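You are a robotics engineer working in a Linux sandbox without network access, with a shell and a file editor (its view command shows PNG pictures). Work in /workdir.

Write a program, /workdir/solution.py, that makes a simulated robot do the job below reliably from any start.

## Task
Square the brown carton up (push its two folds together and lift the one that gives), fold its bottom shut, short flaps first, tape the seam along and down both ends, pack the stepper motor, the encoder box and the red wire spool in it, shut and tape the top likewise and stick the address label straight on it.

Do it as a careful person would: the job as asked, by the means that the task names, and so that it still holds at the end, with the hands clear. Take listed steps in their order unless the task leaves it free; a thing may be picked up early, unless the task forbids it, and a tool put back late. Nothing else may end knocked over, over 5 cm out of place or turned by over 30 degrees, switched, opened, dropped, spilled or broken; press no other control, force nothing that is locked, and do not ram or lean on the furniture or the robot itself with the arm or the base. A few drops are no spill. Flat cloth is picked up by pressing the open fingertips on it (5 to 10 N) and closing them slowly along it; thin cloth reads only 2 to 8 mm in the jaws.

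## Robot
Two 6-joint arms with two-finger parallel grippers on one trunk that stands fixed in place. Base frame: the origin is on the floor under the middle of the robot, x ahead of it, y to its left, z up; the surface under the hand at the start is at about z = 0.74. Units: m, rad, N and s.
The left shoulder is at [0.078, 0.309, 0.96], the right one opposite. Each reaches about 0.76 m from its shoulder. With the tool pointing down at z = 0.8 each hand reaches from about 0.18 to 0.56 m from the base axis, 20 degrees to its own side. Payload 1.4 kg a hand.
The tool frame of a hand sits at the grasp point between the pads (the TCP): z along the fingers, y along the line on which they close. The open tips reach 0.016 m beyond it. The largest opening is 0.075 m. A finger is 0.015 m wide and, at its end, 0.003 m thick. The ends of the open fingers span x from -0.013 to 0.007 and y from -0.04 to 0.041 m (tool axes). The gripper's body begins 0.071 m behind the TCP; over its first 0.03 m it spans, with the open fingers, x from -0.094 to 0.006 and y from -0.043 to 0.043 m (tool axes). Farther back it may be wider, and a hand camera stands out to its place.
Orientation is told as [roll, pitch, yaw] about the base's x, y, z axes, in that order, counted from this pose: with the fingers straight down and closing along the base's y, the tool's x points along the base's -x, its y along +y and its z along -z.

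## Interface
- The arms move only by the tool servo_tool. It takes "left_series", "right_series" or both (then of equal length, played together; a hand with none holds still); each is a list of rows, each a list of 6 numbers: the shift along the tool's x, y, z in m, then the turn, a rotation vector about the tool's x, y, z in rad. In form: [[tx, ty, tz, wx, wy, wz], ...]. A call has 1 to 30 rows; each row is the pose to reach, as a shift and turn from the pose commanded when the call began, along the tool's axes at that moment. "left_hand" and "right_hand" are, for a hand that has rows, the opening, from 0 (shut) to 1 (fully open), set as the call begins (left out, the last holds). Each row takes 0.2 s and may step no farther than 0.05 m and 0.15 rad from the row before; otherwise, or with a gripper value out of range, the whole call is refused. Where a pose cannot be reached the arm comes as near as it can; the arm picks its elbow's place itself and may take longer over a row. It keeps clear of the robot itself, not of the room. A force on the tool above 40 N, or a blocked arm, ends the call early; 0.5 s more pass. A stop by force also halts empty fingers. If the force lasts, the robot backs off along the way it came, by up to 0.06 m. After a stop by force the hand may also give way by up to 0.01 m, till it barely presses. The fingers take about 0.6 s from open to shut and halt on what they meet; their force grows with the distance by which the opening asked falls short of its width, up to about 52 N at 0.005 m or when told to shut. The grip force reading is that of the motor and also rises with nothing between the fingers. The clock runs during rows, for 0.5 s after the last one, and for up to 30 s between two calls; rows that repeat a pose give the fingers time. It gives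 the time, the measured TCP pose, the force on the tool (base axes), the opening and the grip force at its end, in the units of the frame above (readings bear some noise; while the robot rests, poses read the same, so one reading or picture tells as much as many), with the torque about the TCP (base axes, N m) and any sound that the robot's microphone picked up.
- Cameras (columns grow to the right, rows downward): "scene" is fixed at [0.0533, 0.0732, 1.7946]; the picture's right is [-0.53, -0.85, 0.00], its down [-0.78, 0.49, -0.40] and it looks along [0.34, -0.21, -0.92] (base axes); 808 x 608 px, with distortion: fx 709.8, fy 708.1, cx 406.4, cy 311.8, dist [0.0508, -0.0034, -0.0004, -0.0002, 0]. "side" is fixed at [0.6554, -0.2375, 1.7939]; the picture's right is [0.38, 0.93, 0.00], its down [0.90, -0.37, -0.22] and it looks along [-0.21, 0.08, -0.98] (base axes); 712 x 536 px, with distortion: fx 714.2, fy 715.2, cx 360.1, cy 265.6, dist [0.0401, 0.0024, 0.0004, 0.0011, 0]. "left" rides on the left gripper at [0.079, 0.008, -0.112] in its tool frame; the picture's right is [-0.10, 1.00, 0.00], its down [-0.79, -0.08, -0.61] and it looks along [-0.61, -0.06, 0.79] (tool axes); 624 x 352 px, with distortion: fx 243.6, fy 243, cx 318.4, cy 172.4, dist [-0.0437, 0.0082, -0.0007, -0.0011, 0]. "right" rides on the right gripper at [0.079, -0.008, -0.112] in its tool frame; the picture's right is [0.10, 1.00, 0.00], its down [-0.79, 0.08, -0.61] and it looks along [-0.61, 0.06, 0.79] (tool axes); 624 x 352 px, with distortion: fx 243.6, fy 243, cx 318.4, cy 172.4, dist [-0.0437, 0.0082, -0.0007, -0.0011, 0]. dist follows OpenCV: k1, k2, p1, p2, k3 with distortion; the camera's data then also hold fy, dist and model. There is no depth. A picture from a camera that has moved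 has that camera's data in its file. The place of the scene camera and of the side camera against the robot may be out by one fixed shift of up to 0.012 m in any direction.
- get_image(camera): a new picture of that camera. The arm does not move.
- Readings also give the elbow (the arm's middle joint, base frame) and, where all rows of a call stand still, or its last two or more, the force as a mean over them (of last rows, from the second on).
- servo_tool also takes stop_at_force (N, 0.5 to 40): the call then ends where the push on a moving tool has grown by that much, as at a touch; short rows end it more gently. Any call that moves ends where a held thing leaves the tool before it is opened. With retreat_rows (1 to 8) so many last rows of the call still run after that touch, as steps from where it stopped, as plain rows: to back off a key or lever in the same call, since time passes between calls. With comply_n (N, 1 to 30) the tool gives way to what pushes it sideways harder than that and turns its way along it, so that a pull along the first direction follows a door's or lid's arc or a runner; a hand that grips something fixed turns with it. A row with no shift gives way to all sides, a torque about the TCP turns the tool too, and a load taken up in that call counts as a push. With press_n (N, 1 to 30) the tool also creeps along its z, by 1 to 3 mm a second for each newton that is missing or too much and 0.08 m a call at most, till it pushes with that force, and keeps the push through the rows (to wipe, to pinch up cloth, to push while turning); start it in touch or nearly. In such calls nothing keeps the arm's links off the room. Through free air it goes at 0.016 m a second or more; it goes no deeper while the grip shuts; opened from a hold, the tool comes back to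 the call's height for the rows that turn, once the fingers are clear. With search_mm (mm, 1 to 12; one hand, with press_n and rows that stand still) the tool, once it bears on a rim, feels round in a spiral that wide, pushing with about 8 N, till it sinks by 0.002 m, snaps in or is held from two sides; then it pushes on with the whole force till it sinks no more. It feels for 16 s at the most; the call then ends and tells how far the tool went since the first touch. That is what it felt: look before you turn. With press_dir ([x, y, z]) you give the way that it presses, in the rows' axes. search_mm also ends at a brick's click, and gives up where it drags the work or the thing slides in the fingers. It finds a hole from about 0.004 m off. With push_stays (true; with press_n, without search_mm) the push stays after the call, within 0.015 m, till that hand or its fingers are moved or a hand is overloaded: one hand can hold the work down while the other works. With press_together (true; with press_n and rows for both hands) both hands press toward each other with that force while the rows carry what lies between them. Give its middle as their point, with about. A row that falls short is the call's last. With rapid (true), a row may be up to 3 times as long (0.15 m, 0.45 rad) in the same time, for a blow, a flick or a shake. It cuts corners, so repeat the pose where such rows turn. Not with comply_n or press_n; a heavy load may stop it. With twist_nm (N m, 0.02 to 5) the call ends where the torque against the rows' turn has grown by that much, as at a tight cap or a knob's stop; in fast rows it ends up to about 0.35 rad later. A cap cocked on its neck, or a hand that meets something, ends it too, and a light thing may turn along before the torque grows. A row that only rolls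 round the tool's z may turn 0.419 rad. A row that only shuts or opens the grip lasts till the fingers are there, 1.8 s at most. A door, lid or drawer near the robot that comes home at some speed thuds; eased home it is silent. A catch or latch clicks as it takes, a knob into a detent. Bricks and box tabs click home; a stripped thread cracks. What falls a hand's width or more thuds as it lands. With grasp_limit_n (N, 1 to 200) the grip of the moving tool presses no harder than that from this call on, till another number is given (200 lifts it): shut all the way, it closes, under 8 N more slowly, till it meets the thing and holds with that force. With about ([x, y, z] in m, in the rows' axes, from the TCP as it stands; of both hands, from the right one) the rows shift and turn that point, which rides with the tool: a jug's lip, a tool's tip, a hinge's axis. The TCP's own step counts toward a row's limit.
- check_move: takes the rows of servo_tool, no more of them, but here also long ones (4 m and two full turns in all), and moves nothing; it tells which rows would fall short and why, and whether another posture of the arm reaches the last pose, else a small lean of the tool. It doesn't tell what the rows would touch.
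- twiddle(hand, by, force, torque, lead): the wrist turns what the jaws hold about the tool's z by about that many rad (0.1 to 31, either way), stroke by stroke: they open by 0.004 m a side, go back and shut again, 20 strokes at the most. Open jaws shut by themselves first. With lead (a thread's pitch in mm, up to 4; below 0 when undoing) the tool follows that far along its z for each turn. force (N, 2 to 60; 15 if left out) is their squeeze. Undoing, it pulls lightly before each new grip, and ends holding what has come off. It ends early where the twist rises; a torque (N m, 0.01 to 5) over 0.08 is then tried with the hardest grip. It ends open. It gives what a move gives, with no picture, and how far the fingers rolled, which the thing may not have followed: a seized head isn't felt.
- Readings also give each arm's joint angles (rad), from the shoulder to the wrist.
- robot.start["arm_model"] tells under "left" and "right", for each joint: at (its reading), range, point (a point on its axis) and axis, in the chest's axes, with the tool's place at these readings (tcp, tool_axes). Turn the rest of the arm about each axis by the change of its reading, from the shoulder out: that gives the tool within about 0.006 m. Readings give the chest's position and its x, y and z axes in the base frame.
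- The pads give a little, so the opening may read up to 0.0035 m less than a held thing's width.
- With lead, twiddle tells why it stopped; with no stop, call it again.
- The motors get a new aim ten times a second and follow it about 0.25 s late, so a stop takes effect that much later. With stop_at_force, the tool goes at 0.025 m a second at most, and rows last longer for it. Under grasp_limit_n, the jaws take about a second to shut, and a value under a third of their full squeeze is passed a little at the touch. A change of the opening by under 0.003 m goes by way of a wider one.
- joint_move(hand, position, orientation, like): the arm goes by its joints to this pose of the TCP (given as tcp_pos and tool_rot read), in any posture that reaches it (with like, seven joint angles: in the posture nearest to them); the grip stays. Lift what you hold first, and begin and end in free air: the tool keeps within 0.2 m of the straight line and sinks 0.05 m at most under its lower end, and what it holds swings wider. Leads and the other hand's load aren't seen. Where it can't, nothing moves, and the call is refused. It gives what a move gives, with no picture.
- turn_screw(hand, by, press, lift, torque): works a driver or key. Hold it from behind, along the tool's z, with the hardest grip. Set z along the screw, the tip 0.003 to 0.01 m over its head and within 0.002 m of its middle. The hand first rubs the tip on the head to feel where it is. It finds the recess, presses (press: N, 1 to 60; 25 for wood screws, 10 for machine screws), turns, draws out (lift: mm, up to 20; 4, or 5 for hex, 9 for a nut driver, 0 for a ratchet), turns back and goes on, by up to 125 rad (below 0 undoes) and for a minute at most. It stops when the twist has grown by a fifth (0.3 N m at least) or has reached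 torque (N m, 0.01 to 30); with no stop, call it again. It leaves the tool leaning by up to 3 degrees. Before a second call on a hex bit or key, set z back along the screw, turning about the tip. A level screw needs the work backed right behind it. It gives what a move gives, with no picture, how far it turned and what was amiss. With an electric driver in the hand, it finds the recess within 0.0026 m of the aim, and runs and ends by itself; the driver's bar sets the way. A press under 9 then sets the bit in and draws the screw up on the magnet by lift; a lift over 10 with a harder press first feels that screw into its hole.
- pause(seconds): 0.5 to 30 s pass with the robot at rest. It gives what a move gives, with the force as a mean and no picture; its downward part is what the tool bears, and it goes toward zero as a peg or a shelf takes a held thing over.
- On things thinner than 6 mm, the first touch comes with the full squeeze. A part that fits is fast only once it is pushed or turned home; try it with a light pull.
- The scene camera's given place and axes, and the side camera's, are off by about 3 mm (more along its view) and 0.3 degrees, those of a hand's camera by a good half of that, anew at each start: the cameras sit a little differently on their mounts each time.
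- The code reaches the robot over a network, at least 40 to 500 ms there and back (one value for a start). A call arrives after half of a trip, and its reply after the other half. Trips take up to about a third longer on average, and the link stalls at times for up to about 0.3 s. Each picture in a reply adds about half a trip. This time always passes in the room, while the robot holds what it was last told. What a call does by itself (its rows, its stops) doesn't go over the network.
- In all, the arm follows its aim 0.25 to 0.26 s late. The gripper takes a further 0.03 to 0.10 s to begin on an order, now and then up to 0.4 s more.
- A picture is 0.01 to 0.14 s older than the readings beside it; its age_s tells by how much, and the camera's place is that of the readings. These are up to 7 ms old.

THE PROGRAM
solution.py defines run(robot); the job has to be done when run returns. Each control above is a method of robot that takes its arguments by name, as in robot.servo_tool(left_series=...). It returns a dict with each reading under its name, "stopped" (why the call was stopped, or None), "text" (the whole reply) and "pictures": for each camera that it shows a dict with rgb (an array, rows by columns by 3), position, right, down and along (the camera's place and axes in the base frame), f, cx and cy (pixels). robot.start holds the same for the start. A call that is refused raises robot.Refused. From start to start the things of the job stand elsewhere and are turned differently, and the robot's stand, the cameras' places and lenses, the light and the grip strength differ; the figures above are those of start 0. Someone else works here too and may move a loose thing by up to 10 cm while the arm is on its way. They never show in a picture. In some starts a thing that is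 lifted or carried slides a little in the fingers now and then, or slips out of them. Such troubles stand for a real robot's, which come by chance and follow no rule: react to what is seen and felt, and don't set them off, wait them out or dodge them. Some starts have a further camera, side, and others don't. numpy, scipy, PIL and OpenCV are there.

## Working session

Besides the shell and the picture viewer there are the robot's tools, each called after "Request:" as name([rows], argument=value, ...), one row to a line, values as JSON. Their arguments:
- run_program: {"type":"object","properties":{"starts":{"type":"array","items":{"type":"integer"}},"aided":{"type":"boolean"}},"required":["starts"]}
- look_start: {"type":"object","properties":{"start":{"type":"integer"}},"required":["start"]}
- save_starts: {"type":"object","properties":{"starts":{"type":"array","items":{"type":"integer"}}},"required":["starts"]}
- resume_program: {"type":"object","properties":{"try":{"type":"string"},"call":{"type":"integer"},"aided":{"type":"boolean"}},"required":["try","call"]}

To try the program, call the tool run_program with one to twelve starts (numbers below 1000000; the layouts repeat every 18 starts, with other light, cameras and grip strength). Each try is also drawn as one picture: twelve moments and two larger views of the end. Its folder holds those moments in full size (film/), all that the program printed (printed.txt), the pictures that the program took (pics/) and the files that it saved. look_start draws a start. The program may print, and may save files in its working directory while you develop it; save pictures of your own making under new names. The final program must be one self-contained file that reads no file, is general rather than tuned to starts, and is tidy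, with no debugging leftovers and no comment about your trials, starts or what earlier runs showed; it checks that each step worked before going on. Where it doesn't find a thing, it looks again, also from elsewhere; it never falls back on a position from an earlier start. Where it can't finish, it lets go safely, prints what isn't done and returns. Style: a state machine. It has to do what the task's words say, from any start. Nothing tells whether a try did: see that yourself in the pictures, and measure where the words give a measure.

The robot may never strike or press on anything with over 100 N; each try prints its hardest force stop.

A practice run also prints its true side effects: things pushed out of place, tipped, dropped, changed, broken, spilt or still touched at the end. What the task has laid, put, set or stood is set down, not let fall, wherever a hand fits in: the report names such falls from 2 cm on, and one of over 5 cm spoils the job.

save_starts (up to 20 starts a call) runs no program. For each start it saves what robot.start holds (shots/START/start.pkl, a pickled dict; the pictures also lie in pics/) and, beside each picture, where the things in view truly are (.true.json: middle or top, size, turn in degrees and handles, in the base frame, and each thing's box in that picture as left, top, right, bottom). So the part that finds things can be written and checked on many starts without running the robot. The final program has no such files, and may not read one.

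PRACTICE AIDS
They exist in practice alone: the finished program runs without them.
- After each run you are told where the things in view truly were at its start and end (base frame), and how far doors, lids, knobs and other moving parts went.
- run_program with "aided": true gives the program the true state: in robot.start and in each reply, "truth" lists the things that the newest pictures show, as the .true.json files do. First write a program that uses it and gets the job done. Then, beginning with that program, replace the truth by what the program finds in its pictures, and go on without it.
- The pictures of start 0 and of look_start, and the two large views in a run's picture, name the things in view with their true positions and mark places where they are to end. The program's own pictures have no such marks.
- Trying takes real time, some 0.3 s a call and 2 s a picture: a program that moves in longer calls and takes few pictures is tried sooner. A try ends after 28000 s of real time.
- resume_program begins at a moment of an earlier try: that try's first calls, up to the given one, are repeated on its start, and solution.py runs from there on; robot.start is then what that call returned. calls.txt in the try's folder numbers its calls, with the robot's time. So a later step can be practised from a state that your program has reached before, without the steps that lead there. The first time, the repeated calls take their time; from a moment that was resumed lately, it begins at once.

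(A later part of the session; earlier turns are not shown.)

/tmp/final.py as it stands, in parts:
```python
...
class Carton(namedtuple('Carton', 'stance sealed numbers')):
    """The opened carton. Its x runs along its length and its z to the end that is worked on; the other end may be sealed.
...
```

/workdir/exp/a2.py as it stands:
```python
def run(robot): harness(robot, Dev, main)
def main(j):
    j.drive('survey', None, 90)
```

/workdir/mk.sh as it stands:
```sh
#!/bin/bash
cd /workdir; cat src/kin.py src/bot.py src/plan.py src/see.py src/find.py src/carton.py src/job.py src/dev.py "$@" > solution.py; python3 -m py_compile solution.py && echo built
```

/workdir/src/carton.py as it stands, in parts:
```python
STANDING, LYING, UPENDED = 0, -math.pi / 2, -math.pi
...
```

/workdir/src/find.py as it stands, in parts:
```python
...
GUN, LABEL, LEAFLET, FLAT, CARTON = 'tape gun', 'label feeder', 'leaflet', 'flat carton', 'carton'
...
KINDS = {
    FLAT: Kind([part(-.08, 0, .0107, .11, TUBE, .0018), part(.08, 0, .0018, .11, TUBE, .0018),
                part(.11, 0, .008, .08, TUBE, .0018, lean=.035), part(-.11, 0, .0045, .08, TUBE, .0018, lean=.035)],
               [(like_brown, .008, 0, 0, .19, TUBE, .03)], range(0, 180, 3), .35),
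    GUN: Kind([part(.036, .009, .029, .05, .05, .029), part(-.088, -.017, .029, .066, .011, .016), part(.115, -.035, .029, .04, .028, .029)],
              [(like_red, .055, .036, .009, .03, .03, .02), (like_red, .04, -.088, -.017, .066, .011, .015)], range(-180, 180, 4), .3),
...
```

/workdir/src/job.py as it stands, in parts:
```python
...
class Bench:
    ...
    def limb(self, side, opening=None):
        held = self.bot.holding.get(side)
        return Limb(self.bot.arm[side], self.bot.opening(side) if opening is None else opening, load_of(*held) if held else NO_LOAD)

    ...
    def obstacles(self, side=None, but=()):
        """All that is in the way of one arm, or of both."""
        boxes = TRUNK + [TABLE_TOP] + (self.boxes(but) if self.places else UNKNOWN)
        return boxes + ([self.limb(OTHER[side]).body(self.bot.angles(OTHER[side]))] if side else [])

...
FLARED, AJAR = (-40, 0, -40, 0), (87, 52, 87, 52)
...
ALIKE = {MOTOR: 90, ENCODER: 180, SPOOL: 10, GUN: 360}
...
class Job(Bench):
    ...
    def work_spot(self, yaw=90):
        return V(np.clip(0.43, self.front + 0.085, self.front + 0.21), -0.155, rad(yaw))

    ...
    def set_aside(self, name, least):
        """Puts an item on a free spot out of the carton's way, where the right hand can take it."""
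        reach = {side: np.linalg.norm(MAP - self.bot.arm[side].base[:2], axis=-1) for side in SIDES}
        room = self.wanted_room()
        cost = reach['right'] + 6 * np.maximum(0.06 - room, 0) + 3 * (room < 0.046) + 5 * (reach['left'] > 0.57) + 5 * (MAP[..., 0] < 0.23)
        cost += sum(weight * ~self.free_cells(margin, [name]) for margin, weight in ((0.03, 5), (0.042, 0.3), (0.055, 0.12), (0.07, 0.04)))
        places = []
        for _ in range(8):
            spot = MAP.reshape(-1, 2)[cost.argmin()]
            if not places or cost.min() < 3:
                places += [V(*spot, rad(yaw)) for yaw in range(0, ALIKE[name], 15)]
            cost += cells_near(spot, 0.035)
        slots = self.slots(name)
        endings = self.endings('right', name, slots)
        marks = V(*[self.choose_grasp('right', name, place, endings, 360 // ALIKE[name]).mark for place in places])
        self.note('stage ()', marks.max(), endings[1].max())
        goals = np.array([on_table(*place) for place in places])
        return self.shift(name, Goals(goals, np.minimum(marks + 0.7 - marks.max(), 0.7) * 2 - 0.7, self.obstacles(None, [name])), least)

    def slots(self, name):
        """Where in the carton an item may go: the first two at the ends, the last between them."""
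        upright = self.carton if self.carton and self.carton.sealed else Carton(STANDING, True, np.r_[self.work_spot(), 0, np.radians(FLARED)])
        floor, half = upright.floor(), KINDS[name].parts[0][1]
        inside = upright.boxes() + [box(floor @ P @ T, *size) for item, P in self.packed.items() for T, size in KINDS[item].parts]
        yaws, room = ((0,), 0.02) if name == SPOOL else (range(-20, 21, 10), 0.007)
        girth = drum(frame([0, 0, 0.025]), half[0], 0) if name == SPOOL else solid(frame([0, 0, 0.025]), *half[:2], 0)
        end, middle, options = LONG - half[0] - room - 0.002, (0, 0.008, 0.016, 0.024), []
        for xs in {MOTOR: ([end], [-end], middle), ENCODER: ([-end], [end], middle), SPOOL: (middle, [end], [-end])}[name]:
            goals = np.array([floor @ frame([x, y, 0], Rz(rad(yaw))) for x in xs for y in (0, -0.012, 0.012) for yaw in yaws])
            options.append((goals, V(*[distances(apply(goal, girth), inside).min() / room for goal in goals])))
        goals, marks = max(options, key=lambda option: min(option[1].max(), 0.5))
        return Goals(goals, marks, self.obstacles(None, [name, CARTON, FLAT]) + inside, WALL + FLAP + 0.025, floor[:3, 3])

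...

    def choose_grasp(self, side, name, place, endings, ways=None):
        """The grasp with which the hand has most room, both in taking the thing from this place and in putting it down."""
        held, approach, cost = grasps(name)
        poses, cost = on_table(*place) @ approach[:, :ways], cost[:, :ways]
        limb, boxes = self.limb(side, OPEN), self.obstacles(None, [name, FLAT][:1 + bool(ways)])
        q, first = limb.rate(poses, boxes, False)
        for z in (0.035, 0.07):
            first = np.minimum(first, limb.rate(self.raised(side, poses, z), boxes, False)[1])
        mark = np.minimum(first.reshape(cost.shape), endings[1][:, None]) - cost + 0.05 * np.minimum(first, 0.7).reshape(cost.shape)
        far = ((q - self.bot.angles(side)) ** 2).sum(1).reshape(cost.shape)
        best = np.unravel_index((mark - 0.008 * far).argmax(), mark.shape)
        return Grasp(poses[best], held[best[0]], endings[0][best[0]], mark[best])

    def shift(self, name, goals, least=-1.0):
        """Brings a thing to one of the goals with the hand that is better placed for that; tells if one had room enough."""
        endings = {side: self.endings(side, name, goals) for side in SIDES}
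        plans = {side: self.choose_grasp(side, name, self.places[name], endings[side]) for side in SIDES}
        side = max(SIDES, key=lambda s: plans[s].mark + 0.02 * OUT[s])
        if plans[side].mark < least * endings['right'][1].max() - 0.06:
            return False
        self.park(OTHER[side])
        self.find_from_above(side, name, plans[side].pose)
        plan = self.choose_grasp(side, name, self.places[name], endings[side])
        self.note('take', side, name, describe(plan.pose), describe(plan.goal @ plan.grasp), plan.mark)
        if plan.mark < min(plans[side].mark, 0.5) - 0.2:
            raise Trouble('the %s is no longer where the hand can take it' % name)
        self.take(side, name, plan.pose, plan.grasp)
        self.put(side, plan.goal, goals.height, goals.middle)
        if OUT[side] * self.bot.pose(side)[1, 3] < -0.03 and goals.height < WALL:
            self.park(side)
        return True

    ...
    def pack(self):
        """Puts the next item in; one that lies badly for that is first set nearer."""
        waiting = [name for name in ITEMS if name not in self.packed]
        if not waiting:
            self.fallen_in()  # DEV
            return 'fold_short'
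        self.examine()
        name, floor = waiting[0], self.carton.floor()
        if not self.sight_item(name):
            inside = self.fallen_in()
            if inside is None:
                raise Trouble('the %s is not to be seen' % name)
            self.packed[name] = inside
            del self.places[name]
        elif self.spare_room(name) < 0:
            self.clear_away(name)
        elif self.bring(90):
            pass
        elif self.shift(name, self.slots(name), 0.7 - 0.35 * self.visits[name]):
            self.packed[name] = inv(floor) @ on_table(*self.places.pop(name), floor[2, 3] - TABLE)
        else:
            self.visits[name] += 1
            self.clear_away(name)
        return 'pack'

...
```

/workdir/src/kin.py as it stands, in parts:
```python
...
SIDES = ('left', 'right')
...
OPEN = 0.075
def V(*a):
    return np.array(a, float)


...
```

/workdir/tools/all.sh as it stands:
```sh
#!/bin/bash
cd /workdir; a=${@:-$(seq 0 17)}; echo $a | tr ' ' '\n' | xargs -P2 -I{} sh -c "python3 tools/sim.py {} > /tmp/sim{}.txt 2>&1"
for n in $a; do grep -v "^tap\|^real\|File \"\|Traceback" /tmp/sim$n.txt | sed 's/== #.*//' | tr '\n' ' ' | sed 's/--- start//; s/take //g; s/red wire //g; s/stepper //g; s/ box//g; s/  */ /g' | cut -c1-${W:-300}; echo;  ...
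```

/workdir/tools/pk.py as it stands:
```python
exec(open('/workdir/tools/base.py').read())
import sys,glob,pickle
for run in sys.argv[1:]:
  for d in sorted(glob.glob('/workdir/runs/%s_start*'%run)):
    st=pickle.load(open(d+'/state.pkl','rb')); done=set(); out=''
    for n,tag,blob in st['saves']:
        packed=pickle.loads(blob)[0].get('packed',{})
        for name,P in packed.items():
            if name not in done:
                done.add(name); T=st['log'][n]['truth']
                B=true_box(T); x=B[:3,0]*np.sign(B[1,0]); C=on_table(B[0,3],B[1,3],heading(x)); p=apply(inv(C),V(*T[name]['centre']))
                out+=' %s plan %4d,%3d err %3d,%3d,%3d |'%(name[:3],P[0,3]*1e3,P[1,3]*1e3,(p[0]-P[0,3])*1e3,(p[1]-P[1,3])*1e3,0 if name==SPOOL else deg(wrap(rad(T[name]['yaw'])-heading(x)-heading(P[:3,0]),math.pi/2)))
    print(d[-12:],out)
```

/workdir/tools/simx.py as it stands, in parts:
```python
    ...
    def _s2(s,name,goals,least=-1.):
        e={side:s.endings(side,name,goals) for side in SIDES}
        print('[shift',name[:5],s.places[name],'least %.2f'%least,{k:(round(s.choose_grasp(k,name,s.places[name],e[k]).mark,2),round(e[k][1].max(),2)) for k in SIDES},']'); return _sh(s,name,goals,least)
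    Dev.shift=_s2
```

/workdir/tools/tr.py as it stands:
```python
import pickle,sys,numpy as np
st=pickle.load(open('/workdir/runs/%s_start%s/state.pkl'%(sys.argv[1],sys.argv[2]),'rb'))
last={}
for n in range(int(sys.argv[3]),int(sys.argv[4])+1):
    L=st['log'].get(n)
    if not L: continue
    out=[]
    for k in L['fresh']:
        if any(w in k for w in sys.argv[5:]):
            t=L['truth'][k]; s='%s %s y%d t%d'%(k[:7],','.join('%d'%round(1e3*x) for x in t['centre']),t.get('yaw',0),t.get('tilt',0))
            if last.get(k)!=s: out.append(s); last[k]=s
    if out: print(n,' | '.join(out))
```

```bash
cd /workdir; python3 - <<'E'
p='src/job.py'; s=open(p).read()
def rep(a,b):
    global s
    assert s.count(a)==1,(s.count(a),a)
    s=s.replace(a,b)
rep('''        slots = self.slots(name)
        endings = self.endings('right', name, slots)
        marks = V(*[self.choose_grasp('right', name, place, endings, 360 // ALIKE[name]).mark for place in places])
''','''        ready = Carton(STANDING, True, np.r_[self.work_spot(), 0, np.radians(FLARED)])
        endings, boxes = self.endings('right', name, self.slots(name, ready)), self.obstacles(None, [name, FLAT, CARTON]) + ready.boxes()
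        marks = V(*[self.choose_grasp('right', name, place, endings, boxes, 360 // ALIKE[name]).mark for place in places])
''')
rep('''    def slots(self, name):
        """Where in the carton an item may go: the first two at the ends, the last between them."""
        upright = self.carton if self.carton and self.carton.sealed else Carton(STANDING, True, np.r_[self.work_spot(), 0, np.radians(FLARED)])
        floor, half = upright.floor(), KINDS[name].parts[0][1]
        inside = upright.boxes() + [''','''    def slots(self, name, carton):
        """Where in the carton an item may go: the first two at the ends, the last between them."""
        floor, half = carton.floor(), KINDS[name].parts[0][1]
        inside = carton.boxes() + [''')
rep('''    def choose_grasp(self, side, name, place, endings, ways=None):''','''    def choose_grasp(self, side, name, place, endings, boxes, ways=None):''')
rep('''        limb, boxes = self.limb(side, OPEN), self.obstacles(None, [name, FLAT][:1 + bool(ways)])
''','''        limb = self.limb(side, OPEN)
''')
rep('''        endings = {side: self.endings(side, name, goals) for side in SIDES}
        plans = {side: self.choose_grasp(side, name, self.places[name], endings[side]) for side in SIDES}
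''','''        endings, boxes = {side: self.endings(side, name, goals) for side in SIDES}, self.obstacles(None, [name])
        plans = {side: self.choose_grasp(side, name, self.places[name], endings[side], boxes) for side in SIDES}
''')
rep('''        plan = self.choose_grasp(side, name, self.places[name], endings[side])''','''        plan = self.choose_grasp(side, name, self.places[name], endings[side], boxes)''')
rep('''self.shift(name, self.slots(name), 0.7''','''self.shift(name, self.slots(name, self.carton), 0.7''')
open(p,'w').write(s)
E
sed -i 's/s.places\[name\],e\[k\]).mark/s.places[name],e[k],s.obstacles(None,[name])).mark/' tools/simx.py
./mk.sh exp/a2.py; cat tools/brief.py; time (W=4000 timeout 570 tools/all.sh 0 1 2 3 4 5 6 7 8 | python3 tools/brief.py)
```

```text
built
import sys,re
for line in sys.stdin:
    parts=[p.strip() for p in line.split(';')]; head=parts[0].split()[0] if parts[0] else ''
    out=[]
    for p in parts:
        m=re.match(r'(?:\d+ )?(left|right) (motor|encoder|spool|tape gun) .* (\S+)$',p)
        if m: out.append(m[1][0]+m[2][0].upper()+m[3]); continue
        if re.search(r'[a-z]: |CLAMP|Error|Not done|label \(|lay \(|TROUBLE',p): out.append(p[:110]); continue
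        if p.startswith('carry') and min(map(float,re.findall(r'\) (\S+)',p)))<.3: out.append(p)
    print(head,'c%d'%sum(p.startswith('carry') for p in parts),' '.join(out))
0 c5 lS0.74 lE0.74 rM0.55 rE0.58 rS0.61 label (-6 70 89) (180 70 89) 0.59 lay (-51 52 89) 1.00 1.00
1 c5 lS0.74 lE0.74 rM0.75 lE0.47 rS0.44 label (10 65 89) (-156 65 89) 0.43 lay (-27 49 98) 0.59 0.24
2 c5 lS0.74 lE0.74 rM0.79 lE0.56 rS0.61 label (-16 70 -89) (168 70 -89) 0.55 lay (-65 53 -94) 1.00 0.89
3 c5 lS0.74 rM0.79 rE0.44 rS0.61 label (-25 70 89) (180 70 89) 0.59 lay (-51 52 89) 1.00 1.00
4 c5 lS0.74 lE0.74 rM0.74 lE0.56 lS0.74 rS0.61 label (20 75 89) (180 75 89) 0.60 lay (-51 57 89) 1.00 1.00 rT0.95
5 c5 lS0.74 lM0.74 rM0.79 lE0.56 rS0.61 label (0 75 89) (180 75 89) 0.60 lay (-51 57 89) 1.00 1.00
6 c5 lE0.73 rM0.79 lE0.56 rS0.68 rS0.61 label (2 75 89) (180 75 89) 0.60 lay (-51 57 89) 1.00 1.00
7 c6 lM0.74 lE0.74 rM0.79 lE0.56 lS0.74 rS0.61 label (-7 65 -89) (168 65 -89) 0.16 lay (-69 48 -94) 1.00 1.00
8 c5 lM0.74 rM0.79 lE0.39 lS0.74 rS0.61 label (-22 75 89) (180 75 89) 0.60 lay (-48 57 89) 1.00 1.00 rT0.95
real	6m37.118s
user	11m47.842s
sys	0m18.581s
```

```bash
cd /workdir; time (W=4000 timeout 570 tools/all.sh 9 10 11 12 13 14 15 16 17 | python3 tools/brief.py); grep -a -o "stage () [0-9.-]*" /tmp/sim?.txt /tmp/sim1?.txt | tr '\n' ' ' | sed 's/\/tmp\/sim//g; s/.txt:stage ()//g'
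```

```text
9 c5 lE0.74 lS0.74 rM0.69 rE0.58 rS0.61 label (0 75 89) (180 75 89) 0.60 lay (-51 57 89) 1.00 1.00
10 c5 rM0.71 rM0.79 lE0.56 lS0.74 rS0.61 label (0 75 89) (180 75 89) 0.60 lay (-51 57 89) 1.00 1.00
11 c5 lS0.74 lM0.74 rM0.85 lE0.66 rS0.61 label (13 75 89) (180 75 89) 0.58 lay (-56 57 89) 0.64 0.09
12 c6 lS0.74 rM0.38 rM0.77 rE0.39 rS0.61 label (-15 75 -89) (144 75 -89) 0.41 lay (-95 61 -101) 0.74 -0.40
13 c6 lM0.74 lS0.74 rM0.79 lE0.51 rS0.61 label (2 65 89) (180 65 89) 0.58 lay (-55 48 89) 1.00 1.00
14 c5 lM0.74 lS0.74 rM0.54 rE0.58 rS0.61 label (-8 65 -89) (156 65 -89) 0.46 lay (-79 49 -98) 1.00 0.59
15 c6 lE0.74 rM0.55 lE0.56 rS0.44 label (13 75 89) (180 75 89) 0.60 lay (-55 57 89) 1.00 1.00
16 c6 lE0.73 lM0.74 rM0.79 lE0.56 rS0.61 label (29 65 89) (180 65 89) 0.58 lay (-70 48 89) 0.85 1.00
17 c5 lS0.74 lM0.74 lE0.74 rM0.79 lE0.56 rS0.61 label (-22 70 -89) (168 70 -89) 0.55 lay (-65 53 -94) 1.00 0.89
0 0.72 0 0.62 1 0.44 1 0.41 2 0.73 2 0.64 3 0.73 4 0.05 4 0.41 4 0.61 5 0.73 5 0.79 6 0.62 6 0.61 7 0.79 7 0.58 7 0.61 8 0.79 8 0.61 9 0.58 9 0.72 10 0.79 10 0.61 11 0.76 11 0.85 12 0.73 12 0.77 13 0.79 13 0.73 14 0.79 14 0.73 15 0.67 16 0.58 16 0.79 17 0.73 17 0.76 17 0.58 
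real	6m34.883s
user	11m34.483s
sys	0m19.623s
```

```bash
cd /workdir; ./mk.sh exp/a3.py
```

```text
built
```

Request:
run_program(starts=[126,127,128,129,130,132,134,135,137,138,139,142], aided=true)

```text
start 126: the program ran to its end; ended at 1922 s after 757 calls; force stops 0; side effects: none; picture: runs/052_start126/film.png
truly, at the start (base frame, m): brown carton middle [0.403, -0.182, 0.742], turned -102.0 degrees; stepper motor middle [0.262, 0.188, 0.77], turned -16.0 degrees; brown carton inside top [0.364, -0.174, 0.823], turned -102.0 degrees; encoder box middle [0.319, 0.038, 0.762], turned -28.0 degrees; red wire spool middle [0.429, 0.018, 0.759], turned 152.0 degrees; address label middle [0.541, 0.103, 0.815], turned -97.0 degrees; brown carton left bottom flap middle [0.328, -0.136, 0.748], turned to 0.0 degrees (shut 90.0, open 0.0); brown carton front bottom flap middle [0.318, -0.164, 0.742], turned to 0.0 degrees (shut 90.0, open 0.0); brown carton left wall middle [0.409, -0.152, 0.748], turned to 2.0 degrees (shut 90.0, open 0.0); brown carton back bottom flap middle [0.286, -0.321, 0.751], turned to 0.0 degrees (shut 90.0, open 0.0); brown carton back wall middle [0.371, -0.338, 0.751], turned to 178.0 degrees (shut 90.0, open 0.0); brown carton left top flap middle [0.49, -0.169, 0.748], turned to 0.0 degrees (shut 90.0, open 0.0); brown carton front top flap middle [0.487, -0.199, 0.742], turned to 0.0 degrees (shut 90.0, open 0.0); brown carton back top flap middle [0.455, -0.356, 0.751], turned to 0.0 degrees (shut 90.0, open 0.0); carton leaflet middle [0.723, -0.229, 0.873], turned -79.0 degrees; label feeder middle [0.576, 0.098, 0.777], turned -97.0 degrees
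truly, at the end (base frame, m): brown carton middle [0.537, -0.012, 0.787], turned -51.0 degrees; brown carton inside top [0.474, -0.064, 0.748], turned -51.0 degrees; encoder box middle [0.522, -0.106, 0.77], turned -39.0 degrees; red wire spool middle [0.464, -0.06, 0.764], turned -76.0 degrees; address label middle [0.541, 0.103, 0.815], turned -97.0 degrees; red tape gun middle [0.465, -0.569, 0.769], turned 15.0 degrees; brown carton back top flap middle [0.41, -0.117, 0.874], turned to -1.1 degrees (shut 90.0, open 0.0)
truly, parts that move: brown carton left bottom flap turns from 90 (shut) to 0 (open) degrees: 0 at the start, 0 to 129.9 on the way, 89.7 at the end; brown carton front bottom flap turns from 90 (shut) to 0 (open) degrees: 0 at the start, 0 to 90.3 on the way, 90 at the end; brown carton left wall turns from 90 (shut) to 0 (open) degrees: 2 at the start, 2 to 135 on the way, 89.8 at the end; brown carton back bottom flap turns from 90 (shut) to 0 (open) degrees: 0 at the start, 0 to 90.3 on the way, 90 at the end; brown carton back wall turns from 90 (shut) to 0 (open) degrees: 178 at the start, 45 to 178 on the way, 90.2 at the end; brown carton left top flap turns from 90 (shut) to 0 (open) degrees: 0 at the start, -69.4 to 116.3 on the way, 64.9 at the end; brown carton front top flap turns from 90 (shut) to 0 (open) degrees: 0 at the start, -5.8 to 3.9 on the way, -5.1 at the end; brown carton back top flap turns from 90 (shut) to 0 (open) degrees: 0 at the start, -1.6 to 4.5 on the way, -1.1 at the end

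start 127: the program ran to its end; ended at 1305 s after 590 calls; force stops 0; side effects: none; picture: runs/052_start127/film.png
truly, at the start (base frame, m): brown carton middle [0.359, -0.122, 0.742], turned -81.0 degrees; stepper motor middle [0.3, 0.215, 0.77], turned -160.0 degrees; brown carton inside top [0.32, -0.128, 0.823], turned -81.0 degrees; encoder box middle [0.247, 0.125, 0.762], turned 59.0 degrees; red wire spool middle [0.359, 0.117, 0.759], turned -27.0 degrees; address label middle [0.51, 0.14, 0.815], turned -104.0 degrees; brown carton left bottom flap middle [0.273, -0.105, 0.748], turned to 0.0 degrees (shut 90.0, open 0.0); brown carton front bottom flap middle [0.273, -0.136, 0.742], turned to 0.0 degrees (shut 90.0, open 0.0); brown carton left wall middle [0.354, -0.093, 0.748], turned to 2.0 degrees (shut 90.0, open 0.0); brown carton back bottom flap middle [0.298, -0.294, 0.751], turned to 0.0 degrees (shut 90.0, open 0.0); brown carton back wall middle [0.383, -0.28, 0.751], turned to 178.0 degrees (shut 90.0, open 0.0); brown carton left top flap middle [0.436, -0.08, 0.748], turned to 0.0 degrees (shut 90.0, open 0.0); brown carton front top flap middle [0.444, -0.109, 0.742], turned to 0.0 degrees (shut 90.0, open 0.0); label feeder middle [0.545, 0.131, 0.777], turned -104.0 degrees; brown carton right bottom flap middle [0.306, -0.323, 0.745], turned to -0.0 degrees (shut 90.0, open 0.0); brown carton right wall middle [0.388, -0.31, 0.745], turned to 2.0 degrees (shut 90.0, open 0.0)
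truly, at the end (base frame, m): brown carton middle [0.461, -0.117, 0.787], turned -61.0 degrees; stepper motor middle [0.373, -0.079, 0.768], turned 112.0 degrees; brown carton inside top [0.389, -0.157, 0.748], turned -61.0 degrees; encoder box middle [0.431, -0.2, 0.77], turned -50.0 degrees; red wire spool middle [0.395, -0.136, 0.765], turned 102.0 degrees; address label middle [0.338, -0.153, 0.835], turned -151.0 degrees; red tape gun middle [0.41, -0.515, 0.769], turned 9.0 degrees; brown carton right top flap middle [0.424, -0.219, 0.829], turned to 89.9 degrees (shut 90.0, open 0.0); brown carton right wall middle [0.443, -0.255, 0.787], turned to 89.8 degrees (shut 90.0, open 0.0); brown carton back wall middle [0.318, -0.196, 0.787], turned to 90.2 degrees (shut 90.0, open 0.0); brown carton back top flap middle [0.353, -0.177, 0.833], turned to 90.1 degrees (shut 90.0, open 0.0); brown carton back bottom flap middle [0.353, -0.177, 0.742], turned to 90.0 degrees (shut 90.0, open 0.0); brown carton front top flap middle [0.425, -0.137, 0.833], turned to 90.2 degrees (shut 90.0, open 0.0); brown carton left top flap middle [0.355, -0.095, 0.829], turned to 89.9 degrees (shut 90.0, open 0.0)
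truly, parts that move: brown carton left bottom flap turns from 90 (shut) to 0 (open) degrees: 0 at the start, 0 to 130.5 on the way, 89.7 at the end; brown carton front bottom flap turns from 90 (shut) to 0 (open) degrees: 0 at the start, 0 to 90.3 on the way, 90 at the end; brown carton left wall turns from 90 (shut) to 0 (open) degrees: 2 at the start, 2 to 135 on the way, 89.8 at the end; brown carton back bottom flap turns from 90 (shut) to 0 (open) degrees: 0 at the start, 0 to 90.3 on the way, 90 at the end; brown carton back wall turns from 90 (shut) to 0 (open) degrees: 178 at the start, 45 to 178 on the way, 90.2 at the end; brown carton left top flap turns from 90 (shut) to 0 (open) degrees: 0 at the start, -77.8 to 118.6 on the way, 89.9 at the end; brown carton front top flap turns from 90 (shut) to 0 (open) degrees: 0 at the start, -4.2 to 90.3 on the way, 90.2 at the end; brown carton right bottom flap turns from 90 (shut) to 0 (open) degrees: -0 at the start, -0 to 140.2 on the way, 89.7 at the end

start 128: the program ran to its end; ended at 1649 s after 650 calls; force stops 0; side effects: none; picture: runs/052_start128/film.png
truly, at the start (base frame, m): brown carton middle [0.335, -0.204, 0.742], turned -84.0 degrees; stepper motor middle [0.481, 0.156, 0.77], turned -58.0 degrees; brown carton inside top [0.296, -0.208, 0.823], turned -84.0 degrees; encoder box middle [0.371, 0.098, 0.762], turned -42.0 degrees; red wire spool middle [0.31, -0.034, 0.759], turned -121.0 degrees; address label middle [0.55, 0.029, 0.815], turned -95.0 degrees; brown carton left wall middle [0.332, -0.174, 0.748], turned to 2.0 degrees (shut 90.0, open 0.0); brown carton left bottom flap middle [0.25, -0.183, 0.748], turned to 0.0 degrees (shut 90.0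, open 0.0); brown carton front bottom flap middle [0.249, -0.213, 0.742], turned to 0.0 degrees (shut 90.0, open 0.0); brown carton left top flap middle [0.414, -0.165, 0.748], turned to 0.0 degrees (shut 90.0, open 0.0); brown carton front top flap middle [0.421, -0.194, 0.742], turned to 0.0 degrees (shut 90.0, open 0.0); brown carton back wall middle [0.353, -0.363, 0.751], turned to 178.0 degrees (shut 90.0, open 0.0); brown carton back bottom flap middle [0.267, -0.372, 0.751], turned to 0.0 degrees (shut 90.0, open 0.0); brown carton back top flap middle [0.439, -0.353, 0.751], turned to 0.0 degrees (shut 90.0, open 0.0); red tape gun middle [0.444, -0.561, 0.769], turned 10.0 degrees; label feeder middle [0.586, 0.026, 0.777], turned -95.0 degrees
truly, at the end (base frame, m): brown carton middle [0.494, -0.112, 0.787], turned -56.0 degrees; stepper motor middle [0.389, -0.1, 0.777], turned 22.0 degrees; brown carton inside top [0.426, -0.157, 0.748], turned -56.0 degrees; encoder box middle [0.44, -0.208, 0.785], turned 122.0 degrees; red wire spool middle [0.424, -0.149, 0.764], turned -37.0 degrees; address label middle [0.44, -0.116, 0.835], turned -148.0 degrees; red tape gun middle [0.457, -0.567, 0.769], turned 16.0 degrees; brown carton back wall middle [0.358, -0.203, 0.787], turned to 90.2 degrees (shut 90.0, open 0.0); brown carton back top flap middle [0.392, -0.181, 0.833], turned to 89.9 degrees (shut 90.0, open 0.0); brown carton right top flap middle [0.466, -0.217, 0.829], turned to 89.9 degrees (shut 90.0, open 0.0); brown carton right wall middle [0.488, -0.251, 0.787], turned to 89.8 degrees (shut 90.0, open 0.0); brown carton back bottom flap middle [0.392, -0.181, 0.742], turned to 90.0 degrees (shut 90.0, open 0.0); brown carton front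 top flap middle [0.461, -0.135, 0.833], turned to 90.2 degrees (shut 90.0, open 0.0); brown carton left top flap middle [0.387, -0.098, 0.829], turned to 89.9 degrees (shut 90.0, open 0.0)
truly, parts that move: brown carton left wall turns from 90 (shut) to 0 (open) degrees: 2 at the start, 2 to 135 on the way, 89.8 at the end; brown carton left bottom flap turns from 90 (shut) to 0 (open) degrees: 0 at the start, 0 to 129.8 on the way, 89.7 at the end; brown carton front bottom flap turns from 90 (shut) to 0 (open) degrees: 0 at the start, 0 to 90.3 on the way, 90 at the end; brown carton left top flap turns from 90 (shut) to 0 (open) degrees: 0 at the start, -72.2 to 114.2 on the way, 89.9 at the end; brown carton front top flap turns from 90 (shut) to 0 (open) degrees: 0 at the start, -5 to 90.3 on the way, 90.2 at the end; brown carton back wall turns from 90 (shut) to 0 (open) degrees: 178 at the start, 45 to 178 on the way, 90.2 at the end; brown carton back bottom flap turns from 90 (shut) to 0 (open) degrees: 0 at the start, 0 to 90.3 on the way, 90 at the end; brown carton back top flap turns from 90 (shut) to 0 (open) degrees: 0 at the start, -5.9 to 90.3 on the way, 89.9 at the end

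start 129: the program ran to its end; ended at 1131 s after 527 calls; force stops 0; side effects: none; picture: runs/052_start129/film.png
truly, at the start (base frame, m): brown carton middle [0.387, -0.095, 0.742], turned -64.0 degrees; stepper motor middle [0.44, 0.177, 0.77], turned -176.0 degrees; brown carton inside top [0.351, -0.113, 0.823], turned -64.0 degrees; encoder box middle [0.278, 0.196, 0.762], turned -15.0 degrees; red wire spool middle [0.344, 0.103, 0.759], turned -45.0 degrees; address label middle [0.588, 0.142, 0.815], turned -115.0 degrees; brown carton left bottom flap middle [0.299, -0.105, 0.748], turned to 0.0 degrees (shut 90.0, open 0.0); brown carton front bottom flap middle [0.309, -0.133, 0.742], turned to 0.0 degrees (shut 90.0, open 0.0); brown carton left wall middle [0.373, -0.068, 0.748], turned to 2.0 degrees (shut 90.0, open 0.0); brown carton left top flap middle [0.447, -0.032, 0.748], turned to 0.0 degrees (shut 90.0, open 0.0); brown carton back bottom flap middle [0.38, -0.277, 0.751], turned to 0.0 degrees (shut 90.0, open 0.0); brown carton front top flap middle [0.464, -0.057, 0.742], turned to 0.0 degrees (shut 90.0, open 0.0); brown carton back wall middle [0.458, -0.238, 0.751], turned to 178.0 degrees (shut 90.0, open 0.0); brown carton right bottom flap middle [0.397, -0.302, 0.745], turned to -0.0 degrees (shut 90.0, open 0.0); brown carton right wall middle [0.471, -0.266, 0.745], turned to 2.0 degrees (shut 90.0, open 0.0); brown carton back top flap middle [0.535, -0.2, 0.751], turned to 0.0 degrees (shut 90.0, open 0.0)
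truly, at the end (base frame, m): brown carton middle [0.502, -0.113, 0.787], turned -55.0 degrees; stepper motor middle [0.407, -0.086, 0.768], turned -54.0 degrees; brown carton inside top [0.435, -0.16, 0.748], turned -55.0 degrees; encoder box middle [0.472, -0.198, 0.77], turned 148.0 degrees; red wire spool middle [0.423, -0.143, 0.765], turned -176.0 degrees; address label middle [0.451, -0.118, 0.835], turned -146.0 degrees; red tape gun middle [0.462, -0.517, 0.769], turned 20.0 degrees; brown carton back wall middle [0.369, -0.208, 0.787], turned to 90.7 degrees (shut 90.0, open 0.0); brown carton back top flap middle [0.402, -0.185, 0.833], turned to 90.0 degrees (shut 90.0, open 0.0); brown carton right top flap middle [0.476, -0.219, 0.829], turned to 90.0 degrees (shut 90.0, open 0.0); brown carton right wall middle [0.499, -0.253, 0.787], turned to 89.3 degrees (shut 90.0, open 0.0); brown carton back bottom flap middle [0.402, -0.185, 0.742], turned to 90.0 degrees (shut 90.0, open 0.0); brown carton front top flap middle [0.469, -0.137, 0.833], turned to 90.2 degrees (shut 90.0, open 0.0)
truly, parts that move: brown carton left bottom flap turns from 90 (shut) to 0 (open) degrees: 0 at the start, 0 to 130.5 on the way, 89.7 at the end; brown carton front bottom flap turns from 90 (shut) to 0 (open) degrees: 0 at the start, 0 to 90.3 on the way, 90 at the end; brown carton left wall turns from 90 (shut) to 0 (open) degrees: 2 at the start, 2 to 135 on the way, 89.3 at the end; brown carton left top flap turns from 90 (shut) to 0 (open) degrees: 0 at the start, -75.2 to 118 on the way, 90 at the end; brown carton back bottom flap turns from 90 (shut) to 0 (open) degrees: 0 at the start, 0 to 90.3 on the way, 90 at the end; brown carton front top flap turns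 from 90 (shut) to 0 (open) degrees: 0 at the start, -3 to 90.3 on the way, 90.2 at the end; brown carton back wall turns from 90 (shut) to 0 (open) degrees: 178 at the start, 45 to 178 on the way, 90.7 at the end; brown carton right bottom flap turns from 90 (shut) to 0 (open) degrees: -0 at the start, -0 to 137.7 on the way, 89.7 at the end

start 130: the program ran to its end; ended at 973 s after 500 calls; force stops 0; side effects: spare wire on the floor; spare wire was dropped, not set down; picture: runs/052_start130/film.png
truly, at the start (base frame, m): brown carton middle [0.503, -0.123, 0.742], turned -71.0 degrees; stepper motor middle [0.682, -0.049, 0.77], turned -71.0 degrees; brown carton inside top [0.466, -0.136, 0.823], turned -71.0 degrees; encoder box middle [0.506, 0.149, 0.762], turned 149.0 degrees; red wire spool middle [0.405, 0.047, 0.759], turned 105.0 degrees; address label middle [0.664, 0.167, 0.815], turned -70.0 degrees; brown carton left bottom flap middle [0.416, -0.121, 0.748], turned to 0.0 degrees (shut 90.0, open 0.0); brown carton front bottom flap middle [0.422, -0.151, 0.742], turned to 0.0 degrees (shut 90.0, open 0.0); brown carton left wall middle [0.493, -0.094, 0.748], turned to 2.0 degrees (shut 90.0, open 0.0); brown carton back bottom flap middle [0.475, -0.302, 0.751], turned to 0.0 degrees (shut 90.0, open 0.0); brown carton right bottom flap middle [0.489, -0.329, 0.745], turned to -0.0 degrees (shut 90.0, open 0.0); brown carton left top flap middle [0.571, -0.067, 0.748], turned to 0.0 degrees (shut 90.0, open 0.0); brown carton back wall middle [0.556, -0.273, 0.751], turned to 178.0 degrees (shut 90.0, open 0.0); brown carton front top flap middle [0.585, -0.094, 0.742], turned to 0.0 degrees (shut 90.0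, open 0.0); brown carton right wall middle [0.566, -0.302, 0.745], turned to 2.0 degrees (shut 90.0, open 0.0); brown carton back top flap middle [0.638, -0.245, 0.751], turned to 0.0 degrees (shut 90.0, open 0.0)
truly, at the end (base frame, m): brown carton middle [0.511, -0.153, 0.787], turned -89.0 degrees; stepper motor middle [0.427, -0.082, 0.777], turned -11.0 degrees; brown carton inside top [0.429, -0.154, 0.748], turned -89.0 degrees; encoder box middle [0.419, -0.226, 0.77], turned 101.0 degrees; red wire spool middle [0.934, -0.051, 0.026], turned -20.0 degrees; address label middle [0.664, 0.167, 0.815], turned -70.0 degrees; brown carton right top flap middle [0.432, -0.295, 0.86], turned to -41.0 degrees (shut 90.0, open 0.0); brown carton right wall middle [0.431, -0.268, 0.787], turned to 88.4 degrees (shut 90.0, open 0.0); brown carton back top flap middle [0.347, -0.16, 0.874], turned to -0.5 degrees (shut 90.0, open 0.0); red tape gun middle [0.565, -0.516, 0.769], turned 31.0 degrees; brown carton right bottom flap middle [0.429, -0.228, 0.746], turned to 89.9 degrees (shut 90.0, open 0.0); brown carton back wall middle [0.347, -0.16, 0.787], turned to 91.6 degrees (shut 90.0, open 0.0); brown carton front top flap middle [0.51, -0.153, 0.874], turned to 0.7 degrees (shut 90.0, open 0.0); brown carton back bottom flap middle [0.388, -0.159, 0.742], turned to 90.1 degrees (shut 90.0, open 0.0)
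truly, parts that move: brown carton left bottom flap turns from 90 (shut) to 0 (open) degrees: 0 at the start, 0 to 129.3 on the way, 89.9 at the end; brown carton front bottom flap turns from 90 (shut) to 0 (open) degrees: 0 at the start, 0 to 90.3 on the way, 90.2 at the end; brown carton left wall turns from 90 (shut) to 0 (open) degrees: 2 at the start, 2 to 135 on the way, 88.4 at the end; brown carton back bottom flap turns from 90 (shut) to 0 (open) degrees: 0 at the start, -1.1 to 90.3 on the way, 90.1 at the end; brown carton right bottom flap turns from 90 (shut) to 0 (open) degrees: -0 at the start, -0 to 137.8 on the way, 89.9 at the end; brown carton left top flap turns from 90 (shut) to 0 (open) degrees: 0 at the start, -78 to 0 on the way, -38.7 at the end; brown carton back wall turns from 90 (shut) to 0 (open) degrees: 178 at the start, 45 to 178 on the way, 91.6 at the end; brown carton front top flap turns from 90 (shut) to 0 (open) degrees: 0 at the start, -3.1 to 1.8 on the way, 0.7 at the end

start 132: the program ran to its end; ended at 1422 s after 732 calls; force stops 0; side effects: spare encoder was dropped, not set down; picture: runs/052_start132/film.png
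truly, at the start (base frame, m): brown carton middle [0.468, -0.158, 0.742], turned -98.0 degrees; stepper motor middle [0.332, 0.115, 0.77], turned 41.0 degrees; brown carton inside top [0.429, -0.152, 0.823], turned -98.0 degrees; encoder box middle [0.535, 0.058, 0.762], turned -140.0 degrees; red wire spool middle [0.627, -0.021, 0.759], turned -4.0 degrees; address label middle [0.625, 0.092, 0.815], turned -88.0 degrees; brown carton front bottom flap middle [0.382, -0.146, 0.742], turned to 0.0 degrees (shut 90.0, open 0.0); brown carton left bottom flap middle [0.39, -0.117, 0.748], turned to 0.0 degrees (shut 90.0, open 0.0); brown carton back bottom flap middle [0.361, -0.304, 0.751], turned to 0.0 degrees (shut 90.0, open 0.0); brown carton right bottom flap middle [0.36, -0.335, 0.745], turned to -0.0 degrees (shut 90.0, open 0.0); brown carton left wall middle [0.472, -0.128, 0.748], turned to 2.0 degrees (shut 90.0, open 0.0); brown carton back wall middle [0.446, -0.316, 0.751], turned to 178.0 degrees (shut 90.0, open 0.0); brown carton right wall middle [0.442, -0.346, 0.745], turned to 2.0 degrees (shut 90.0, open 0.0); brown carton left top flap middle [0.554, -0.139, 0.748], turned to 0.0 degrees (shut 90.0, open 0.0); brown carton front top flap middle [0.554, -0.169, 0.742], turned to 0.0 degrees (shut 90.0, open 0.0); brown carton back top flap middle [0.532, -0.328, 0.751], turned to 0.0 degrees (shut 90.0, open 0.0)
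truly, at the end (base frame, m): brown carton middle [0.504, -0.148, 0.787], turned -87.0 degrees; stepper motor middle [0.42, -0.076, 0.777], turned 86.0 degrees; brown carton inside top [0.423, -0.152, 0.748], turned -87.0 degrees; encoder box middle [0.431, -0.165, 0.769], turned -101.0 degrees; red wire spool middle [0.338, 0.087, 0.759], turned -168.0 degrees; address label middle [0.625, 0.092, 0.815], turned -88.0 degrees; brown carton right top flap middle [0.43, -0.29, 0.86], turned to -39.6 degrees (shut 90.0, open 0.0); brown carton right wall middle [0.428, -0.264, 0.787], turned to 89.2 degrees (shut 90.0, open 0.0); red tape gun middle [0.507, -0.571, 0.769], turned 19.0 degrees; brown carton back top flap middle [0.341, -0.158, 0.874], turned to 0.6 degrees (shut 90.0, open 0.0); brown carton right bottom flap middle [0.426, -0.224, 0.746], turned to 89.9 degrees (shut 90.0, open 0.0); brown carton back wall middle [0.341, -0.158, 0.787], turned to 90.8 degrees (shut 90.0, open 0.0); brown carton front top flap middle [0.503, -0.148, 0.874], turned to 1.2 degrees (shut 90.0, open 0.0); brown carton back bottom flap middle [0.382, -0.156, 0.742], turned to 90.1 degrees (shut 90.0, open 0.0)
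truly, parts that move: brown carton front bottom flap turns from 90 (shut) to 0 (open) degrees: 0 at the start, 0 to 90.3 on the way, 90.2 at the end; brown carton left bottom flap turns from 90 (shut) to 0 (open) degrees: 0 at the start, 0 to 135.8 on the way, 89.9 at the end; brown carton back bottom flap turns from 90 (shut) to 0 (open) degrees: 0 at the start, -1 to 90.3 on the way, 90.1 at the end; brown carton right bottom flap turns from 90 (shut) to 0 (open) degrees: -0 at the start, -0 to 136.2 on the way, 89.9 at the end; brown carton left wall turns from 90 (shut) to 0 (open) degrees: 2 at the start, 2 to 135 on the way, 89.2 at the end; brown carton back wall turns from 90 (shut) to 0 (open) degrees: 178 at the start, 45 to 178 on the way, 90.8 at the end; brown carton right wall turns from 90 (shut) to 0 (open) degrees: 2 at the start, 2 to 135 on the way, 89.2 at the end; brown carton left top flap turns from 90 (shut) to 0 (open) degrees: 0 at the start, -77.2 to 0 on the way, -29.1 at the end

start 134: the program ran to its end; ended at 1296 s after 601 calls; force stops 0; side effects: none; picture: runs/052_start134/film.png
truly, at the start (base frame, m): stepper motor middle [0.525, 0.07, 0.77], turned 166.0 degrees; brown carton inside top [0.474, -0.15, 0.823], turned -70.0 degrees; encoder box middle [0.482, 0.178, 0.762], turned -6.0 degrees; red wire spool middle [0.599, 0.172, 0.759], turned -170.0 degrees; address label middle [0.703, 0.132, 0.815], turned -113.0 degrees; brown carton left bottom flap middle [0.424, -0.136, 0.748], turned to 0.0 degrees (shut 90.0, open 0.0); brown carton front bottom flap middle [0.43, -0.166, 0.742], turned to 0.0 degrees (shut 90.0, open 0.0); brown carton left wall middle [0.501, -0.108, 0.748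], turned to 2.0 degrees (shut 90.0, open 0.0); brown carton back bottom flap middle [0.484, -0.316, 0.751], turned to 0.0 degrees (shut 90.0, open 0.0); brown carton left top flap middle [0.579, -0.08, 0.748], turned to 0.0 degrees (shut 90.0, open 0.0); brown carton front top flap middle [0.593, -0.107, 0.742], turned to 0.0 degrees (shut 90.0, open 0.0); brown carton right bottom flap middle [0.498, -0.343, 0.745], turned to -0.0 degrees (shut 90.0, open 0.0); brown carton back wall middle [0.566, -0.287, 0.751], turned to 178.0 degrees (shut 90.0, open 0.0); brown carton right wall middle [0.576, -0.315, 0.745], turned to 2.0 degrees (shut 90.0, open 0.0); brown carton back top flap middle [0.647, -0.258, 0.751], turned to 0.0 degrees (shut 90.0, open 0.0)
truly, at the end (base frame, m): brown carton middle [0.521, -0.107, 0.787], turned -51.0 degrees; stepper motor middle [0.409, -0.103, 0.777], turned 27.0 degrees; brown carton inside top [0.458, -0.158, 0.748], turned -51.0 degrees; encoder box middle [0.503, -0.206, 0.77], turned -32.0 degrees; red wire spool middle [0.449, -0.15, 0.764], turned -151.0 degrees; address label middle [0.467, -0.113, 0.835], turned -142.0 degrees; brown carton back wall middle [0.394, -0.209, 0.787], turned to 90.1 degrees (shut 90.0, open 0.0); brown carton back top flap middle [0.426, -0.184, 0.833], turned to 89.9 degrees (shut 90.0, open 0.0); brown carton right top flap middle [0.502, -0.214, 0.829], turned to 89.8 degrees (shut 90.0, open 0.0); brown carton right wall middle [0.527, -0.245, 0.787], turned to 89.9 degrees (shut 90.0, open 0.0); brown carton back bottom flap middle [0.426, -0.184, 0.742], turned to 90.0 degrees (shut 90.0, open 0.0); red tape gun middle [0.597, -0.534, 0.769], turned 13.0 degrees; brown carton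 left top flap middle [0.413, -0.102, 0.829], turned to 89.8 degrees (shut 90.0, open 0.0)
truly, parts that move: brown carton left bottom flap turns from 90 (shut) to 0 (open) degrees: 0 at the start, 0 to 129.1 on the way, 89.7 at the end; brown carton front bottom flap turns from 90 (shut) to 0 (open) degrees: 0 at the start, 0 to 90.3 on the way, 90 at the end; brown carton left wall turns from 90 (shut) to 0 (open) degrees: 2 at the start, 2 to 135 on the way, 89.9 at the end; brown carton back bottom flap turns from 90 (shut) to 0 (open) degrees: 0 at the start, 0 to 90.3 on the way, 90 at the end; brown carton left top flap turns from 90 (shut) to 0 (open) degrees: 0 at the start, -78.3 to 116.4 on the way, 89.8 at the end; brown carton front top flap turns from 90 (shut) to 0 (open) degrees: 0 at the start, -5.3 to 90.3 on the way, 90.1 at the end; brown carton right bottom flap turns from 90 (shut) to 0 (open) degrees: -0 at the start, -0 to 136.9 on the way, 89.7 at the end; brown carton back wall turns from 90 (shut) to 0 (open) degrees: 178 at the start, 45 to 178 on the way, 90.1 at the end

start 135: the program ran to its end; ended at 1076 s after 482 calls; force stops 0; side effects: none; picture: runs/052_start135/film.png
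truly, at the start (base frame, m): brown carton middle [0.445, -0.132, 0.742], turned -93.0 degrees; stepper motor middle [0.292, 0.22, 0.77], turned 103.0 degrees; brown carton inside top [0.405, -0.13, 0.823], turned -93.0 degrees; encoder box middle [0.417, 0.087, 0.762], turned -56.0 degrees; red wire spool middle [0.305, 0.139, 0.759], turned -20.0 degrees; address label middle [0.563, 0.111, 0.815], turned -90.0 degrees; brown carton left bottom flap middle [0.364, -0.098, 0.748], turned to 0.0 degrees (shut 90.0, open 0.0); brown carton front bottom flap middle [0.358, -0.128, 0.742], turned to 0.0 degrees (shut 90.0, open 0.0); brown carton left wall middle [0.446, -0.102, 0.748], turned to 2.0 degrees (shut 90.0, open 0.0); brown carton back bottom flap middle [0.351, -0.288, 0.751], turned to 0.0 degrees (shut 90.0, open 0.0); brown carton back wall middle [0.437, -0.292, 0.751], turned to 178.0 degrees (shut 90.0, open 0.0); brown carton right bottom flap middle [0.353, -0.318, 0.745], turned to -0.0 degrees (shut 90.0, open 0.0); brown carton left top flap middle [0.528, -0.106, 0.748], turned to 0.0 degrees (shut 90.0, open 0.0); brown carton front top flap middle [0.531, -0.136, 0.742], turned to 0.0 degrees (shut 90.0, open 0.0); brown carton right wall middle [0.436, -0.322, 0.745], turned to 2.0 degrees (shut 90.0, open 0.0); brown carton back top flap middle [0.523, -0.296, 0.751], turned to 0.0 degrees (shut 90.0, open 0.0)
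truly, at the end (base frame, m): brown carton middle [0.5, -0.113, 0.787], turned -56.0 degrees; stepper motor middle [0.392, -0.098, 0.777], turned 115.0 degrees; brown carton inside top [0.432, -0.158, 0.748], turned -56.0 degrees; encoder box middle [0.466, -0.22, 0.77], turned -47.0 degrees; red wire spool middle [0.432, -0.156, 0.764], turned 86.0 degrees; address label middle [0.563, 0.111, 0.815], turned -90.0 degrees; brown carton back top flap middle [0.394, -0.19, 0.858], turned to 52.9 degrees (shut 90.0, open 0.0); brown carton back wall middle [0.367, -0.208, 0.787], turned to 92.1 degrees (shut 90.0, open 0.0); red tape gun middle [0.534, -0.275, 0.791], turned -133.0 degrees; brown carton right top flap middle [0.472, -0.221, 0.83], turned to 88.8 degrees (shut 90.0, open 0.0); brown carton right wall middle [0.496, -0.254, 0.787], turned to 87.9 degrees (shut 90.0, open 0.0); brown carton back bottom flap middle [0.401, -0.186, 0.742], turned to 90.0 degrees (shut 90.0, open 0.0); brown carton right bottom flap middle [0.472, -0.221, 0.745], turned to 89.7 degrees (shut 90.0, open 0.0); brown carton front top flap middle [0.474, -0.13, 0.859], turned to 50.3 degrees (shut 90.0, open 0.0); brown carton left top flap middle [0.396, -0.1, 0.83], turned to 88.7 degrees (shut 90.0, open 0.0)
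truly, parts that move: brown carton left bottom flap turns from 90 (shut) to 0 (open) degrees: 0 at the start, 0 to 127.4 on the way, 89.7 at the end; brown carton front bottom flap turns from 90 (shut) to 0 (open) degrees: 0 at the start, 0 to 90.3 on the way, 90 at the end; brown carton left wall turns from 90 (shut) to 0 (open) degrees: 2 at the start, 2 to 135 on the way, 87.9 at the end; brown carton back bottom flap turns from 90 (shut) to 0 (open) degrees: 0 at the start, 0 to 90.3 on the way, 90 at the end; brown carton back wall turns from 90 (shut) to 0 (open) degrees: 178 at the start, 45 to 178 on the way, 92.1 at the end; brown carton right bottom flap turns from 90 (shut) to 0 (open) degrees: -0 at the start, -0 to 137 on the way, 89.7 at the end; brown carton left top flap turns from 90 (shut) to 0 (open) degrees: 0 at the start, -70.7 to 117.3 on the way, 88.7 at the end; brown carton front top flap turns from 90 (shut) to 0 (open) degrees: 0 at the start, -3.1 to 90.3 on the way, 50.3 at the end

start 137: the program ran to its end; ended at 1056 s after 483 calls; force stops 0; side effects: spare encoder was dropped, not set down; picture: runs/052_start137/film.png
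truly, at the start (base frame, m): brown carton middle [0.315, -0.195, 0.742], turned 0.0 degrees; stepper motor middle [0.415, -0.026, 0.77], turned 58.0 degrees; brown carton inside top [0.315, -0.235, 0.823], turned 0.0 degrees; encoder box middle [0.273, 0.139, 0.762], turned -104.0 degrees; red wire spool middle [0.32, 0.009, 0.759], turned -23.0 degrees; address label middle [0.483, 0.118, 0.815], turned -77.0 degrees; brown carton left bottom flap middle [0.284, -0.277, 0.748], turned to 0.0 degrees (shut 90.0, open 0.0); brown carton front bottom flap middle [0.314, -0.282, 0.742], turned to 0.1 degrees (shut 90.0, open 0.0); brown carton left wall middle [0.285, -0.195, 0.748], turned to 2.0 degrees (shut 90.0, open 0.0); brown carton back bottom flap middle [0.474, -0.283, 0.751], turned to 0.0 degrees (shut 90.0, open 0.0); brown carton back wall middle [0.475, -0.197, 0.751], turned to 178.0 degrees (shut 90.0, open 0.0); brown carton left top flap middle [0.286, -0.113, 0.748], turned to 0.0 degrees (shut 90.0, open 0.0); brown carton right bottom flap middle [0.504, -0.279, 0.745], turned to 0.0 degrees (shut 90.0, open 0.0); brown carton front top flap middle [0.316, -0.109, 0.742], turned to 0.0 degrees (shut 90.0, open 0.0); brown carton back top flap middle [0.476, -0.11, 0.751], turned to 0.0 degrees (shut 90.0, open 0.0); brown carton right top flap middle [0.506, -0.114, 0.745], turned to 0.3 degrees (shut 90.0, open 0.0)
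truly, at the end (base frame, m): brown carton middle [0.461, -0.152, 0.787], turned -89.0 degrees; stepper motor middle [0.383, -0.069, 0.777], turned 81.0 degrees; brown carton inside top [0.38, -0.154, 0.748], turned -89.0 degrees; encoder box middle [0.192, -0.151, 0.762], turned -146.0 degrees; red wire spool middle [0.359, 0.135, 0.759], turned 98.0 degrees; address label middle [0.483, 0.118, 0.815], turned -77.0 degrees; brown carton right top flap middle [0.383, -0.293, 0.86], turned to -40.7 degrees (shut 90.0, open 0.0); red tape gun middle [0.408, -0.57, 0.769], turned 11.0 degrees; brown carton right wall middle [0.382, -0.266, 0.787], turned to 89.8 degrees (shut 90.0, open 0.0); brown carton back top flap middle [0.299, -0.157, 0.874], turned to 1.4 degrees (shut 90.0, open 0.0); brown carton right bottom flap middle [0.381, -0.226, 0.746], turned to 89.9 degrees (shut 90.0, open 0.0); brown carton back wall middle [0.298, -0.157, 0.787], turned to 90.2 degrees (shut 90.0, open 0.0); brown carton front top flap middle [0.461, -0.152, 0.874], turned to 0.8 degrees (shut 90.0, open 0.0); brown carton back bottom flap middle [0.338, -0.156, 0.742], turned to 90.1 degrees (shut 90.0, open 0.0)
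truly, parts that move: brown carton left bottom flap turns from 90 (shut) to 0 (open) degrees: 0 at the start, 0 to 129.8 on the way, 89.9 at the end; brown carton front bottom flap turns from 90 (shut) to 0 (open) degrees: 0.1 at the start, 0.1 to 90.3 on the way, 90.2 at the end; brown carton left wall turns from 90 (shut) to 0 (open) degrees: 2 at the start, 2 to 135 on the way, 89.8 at the end; brown carton back bottom flap turns from 90 (shut) to 0 (open) degrees: 0 at the start, 0 to 90.3 on the way, 90.1 at the end; brown carton back wall turns from 90 (shut) to 0 (open) degrees: 178 at the start, 45 to 178 on the way, 90.2 at the end; brown carton left top flap turns from 90 (shut) to 0 (open) degrees: 0 at the start, -80.8 to 0.5 on the way, -40.3 at the end; brown carton right bottom flap turns from 90 (shut) to 0 (open) degrees: 0 at the start, -0.1 to 142.9 on the way, 89.9 at the end; brown carton front top flap turns from 90 (shut) to 0 (open) degrees: 0 at the start, -5.3 to 1.9 on the way, 0.8 at the end

start 138: the program ran to its end; ended at 1156 s after 493 calls; force stops 0; side effects: none; picture: runs/052_start138/film.png
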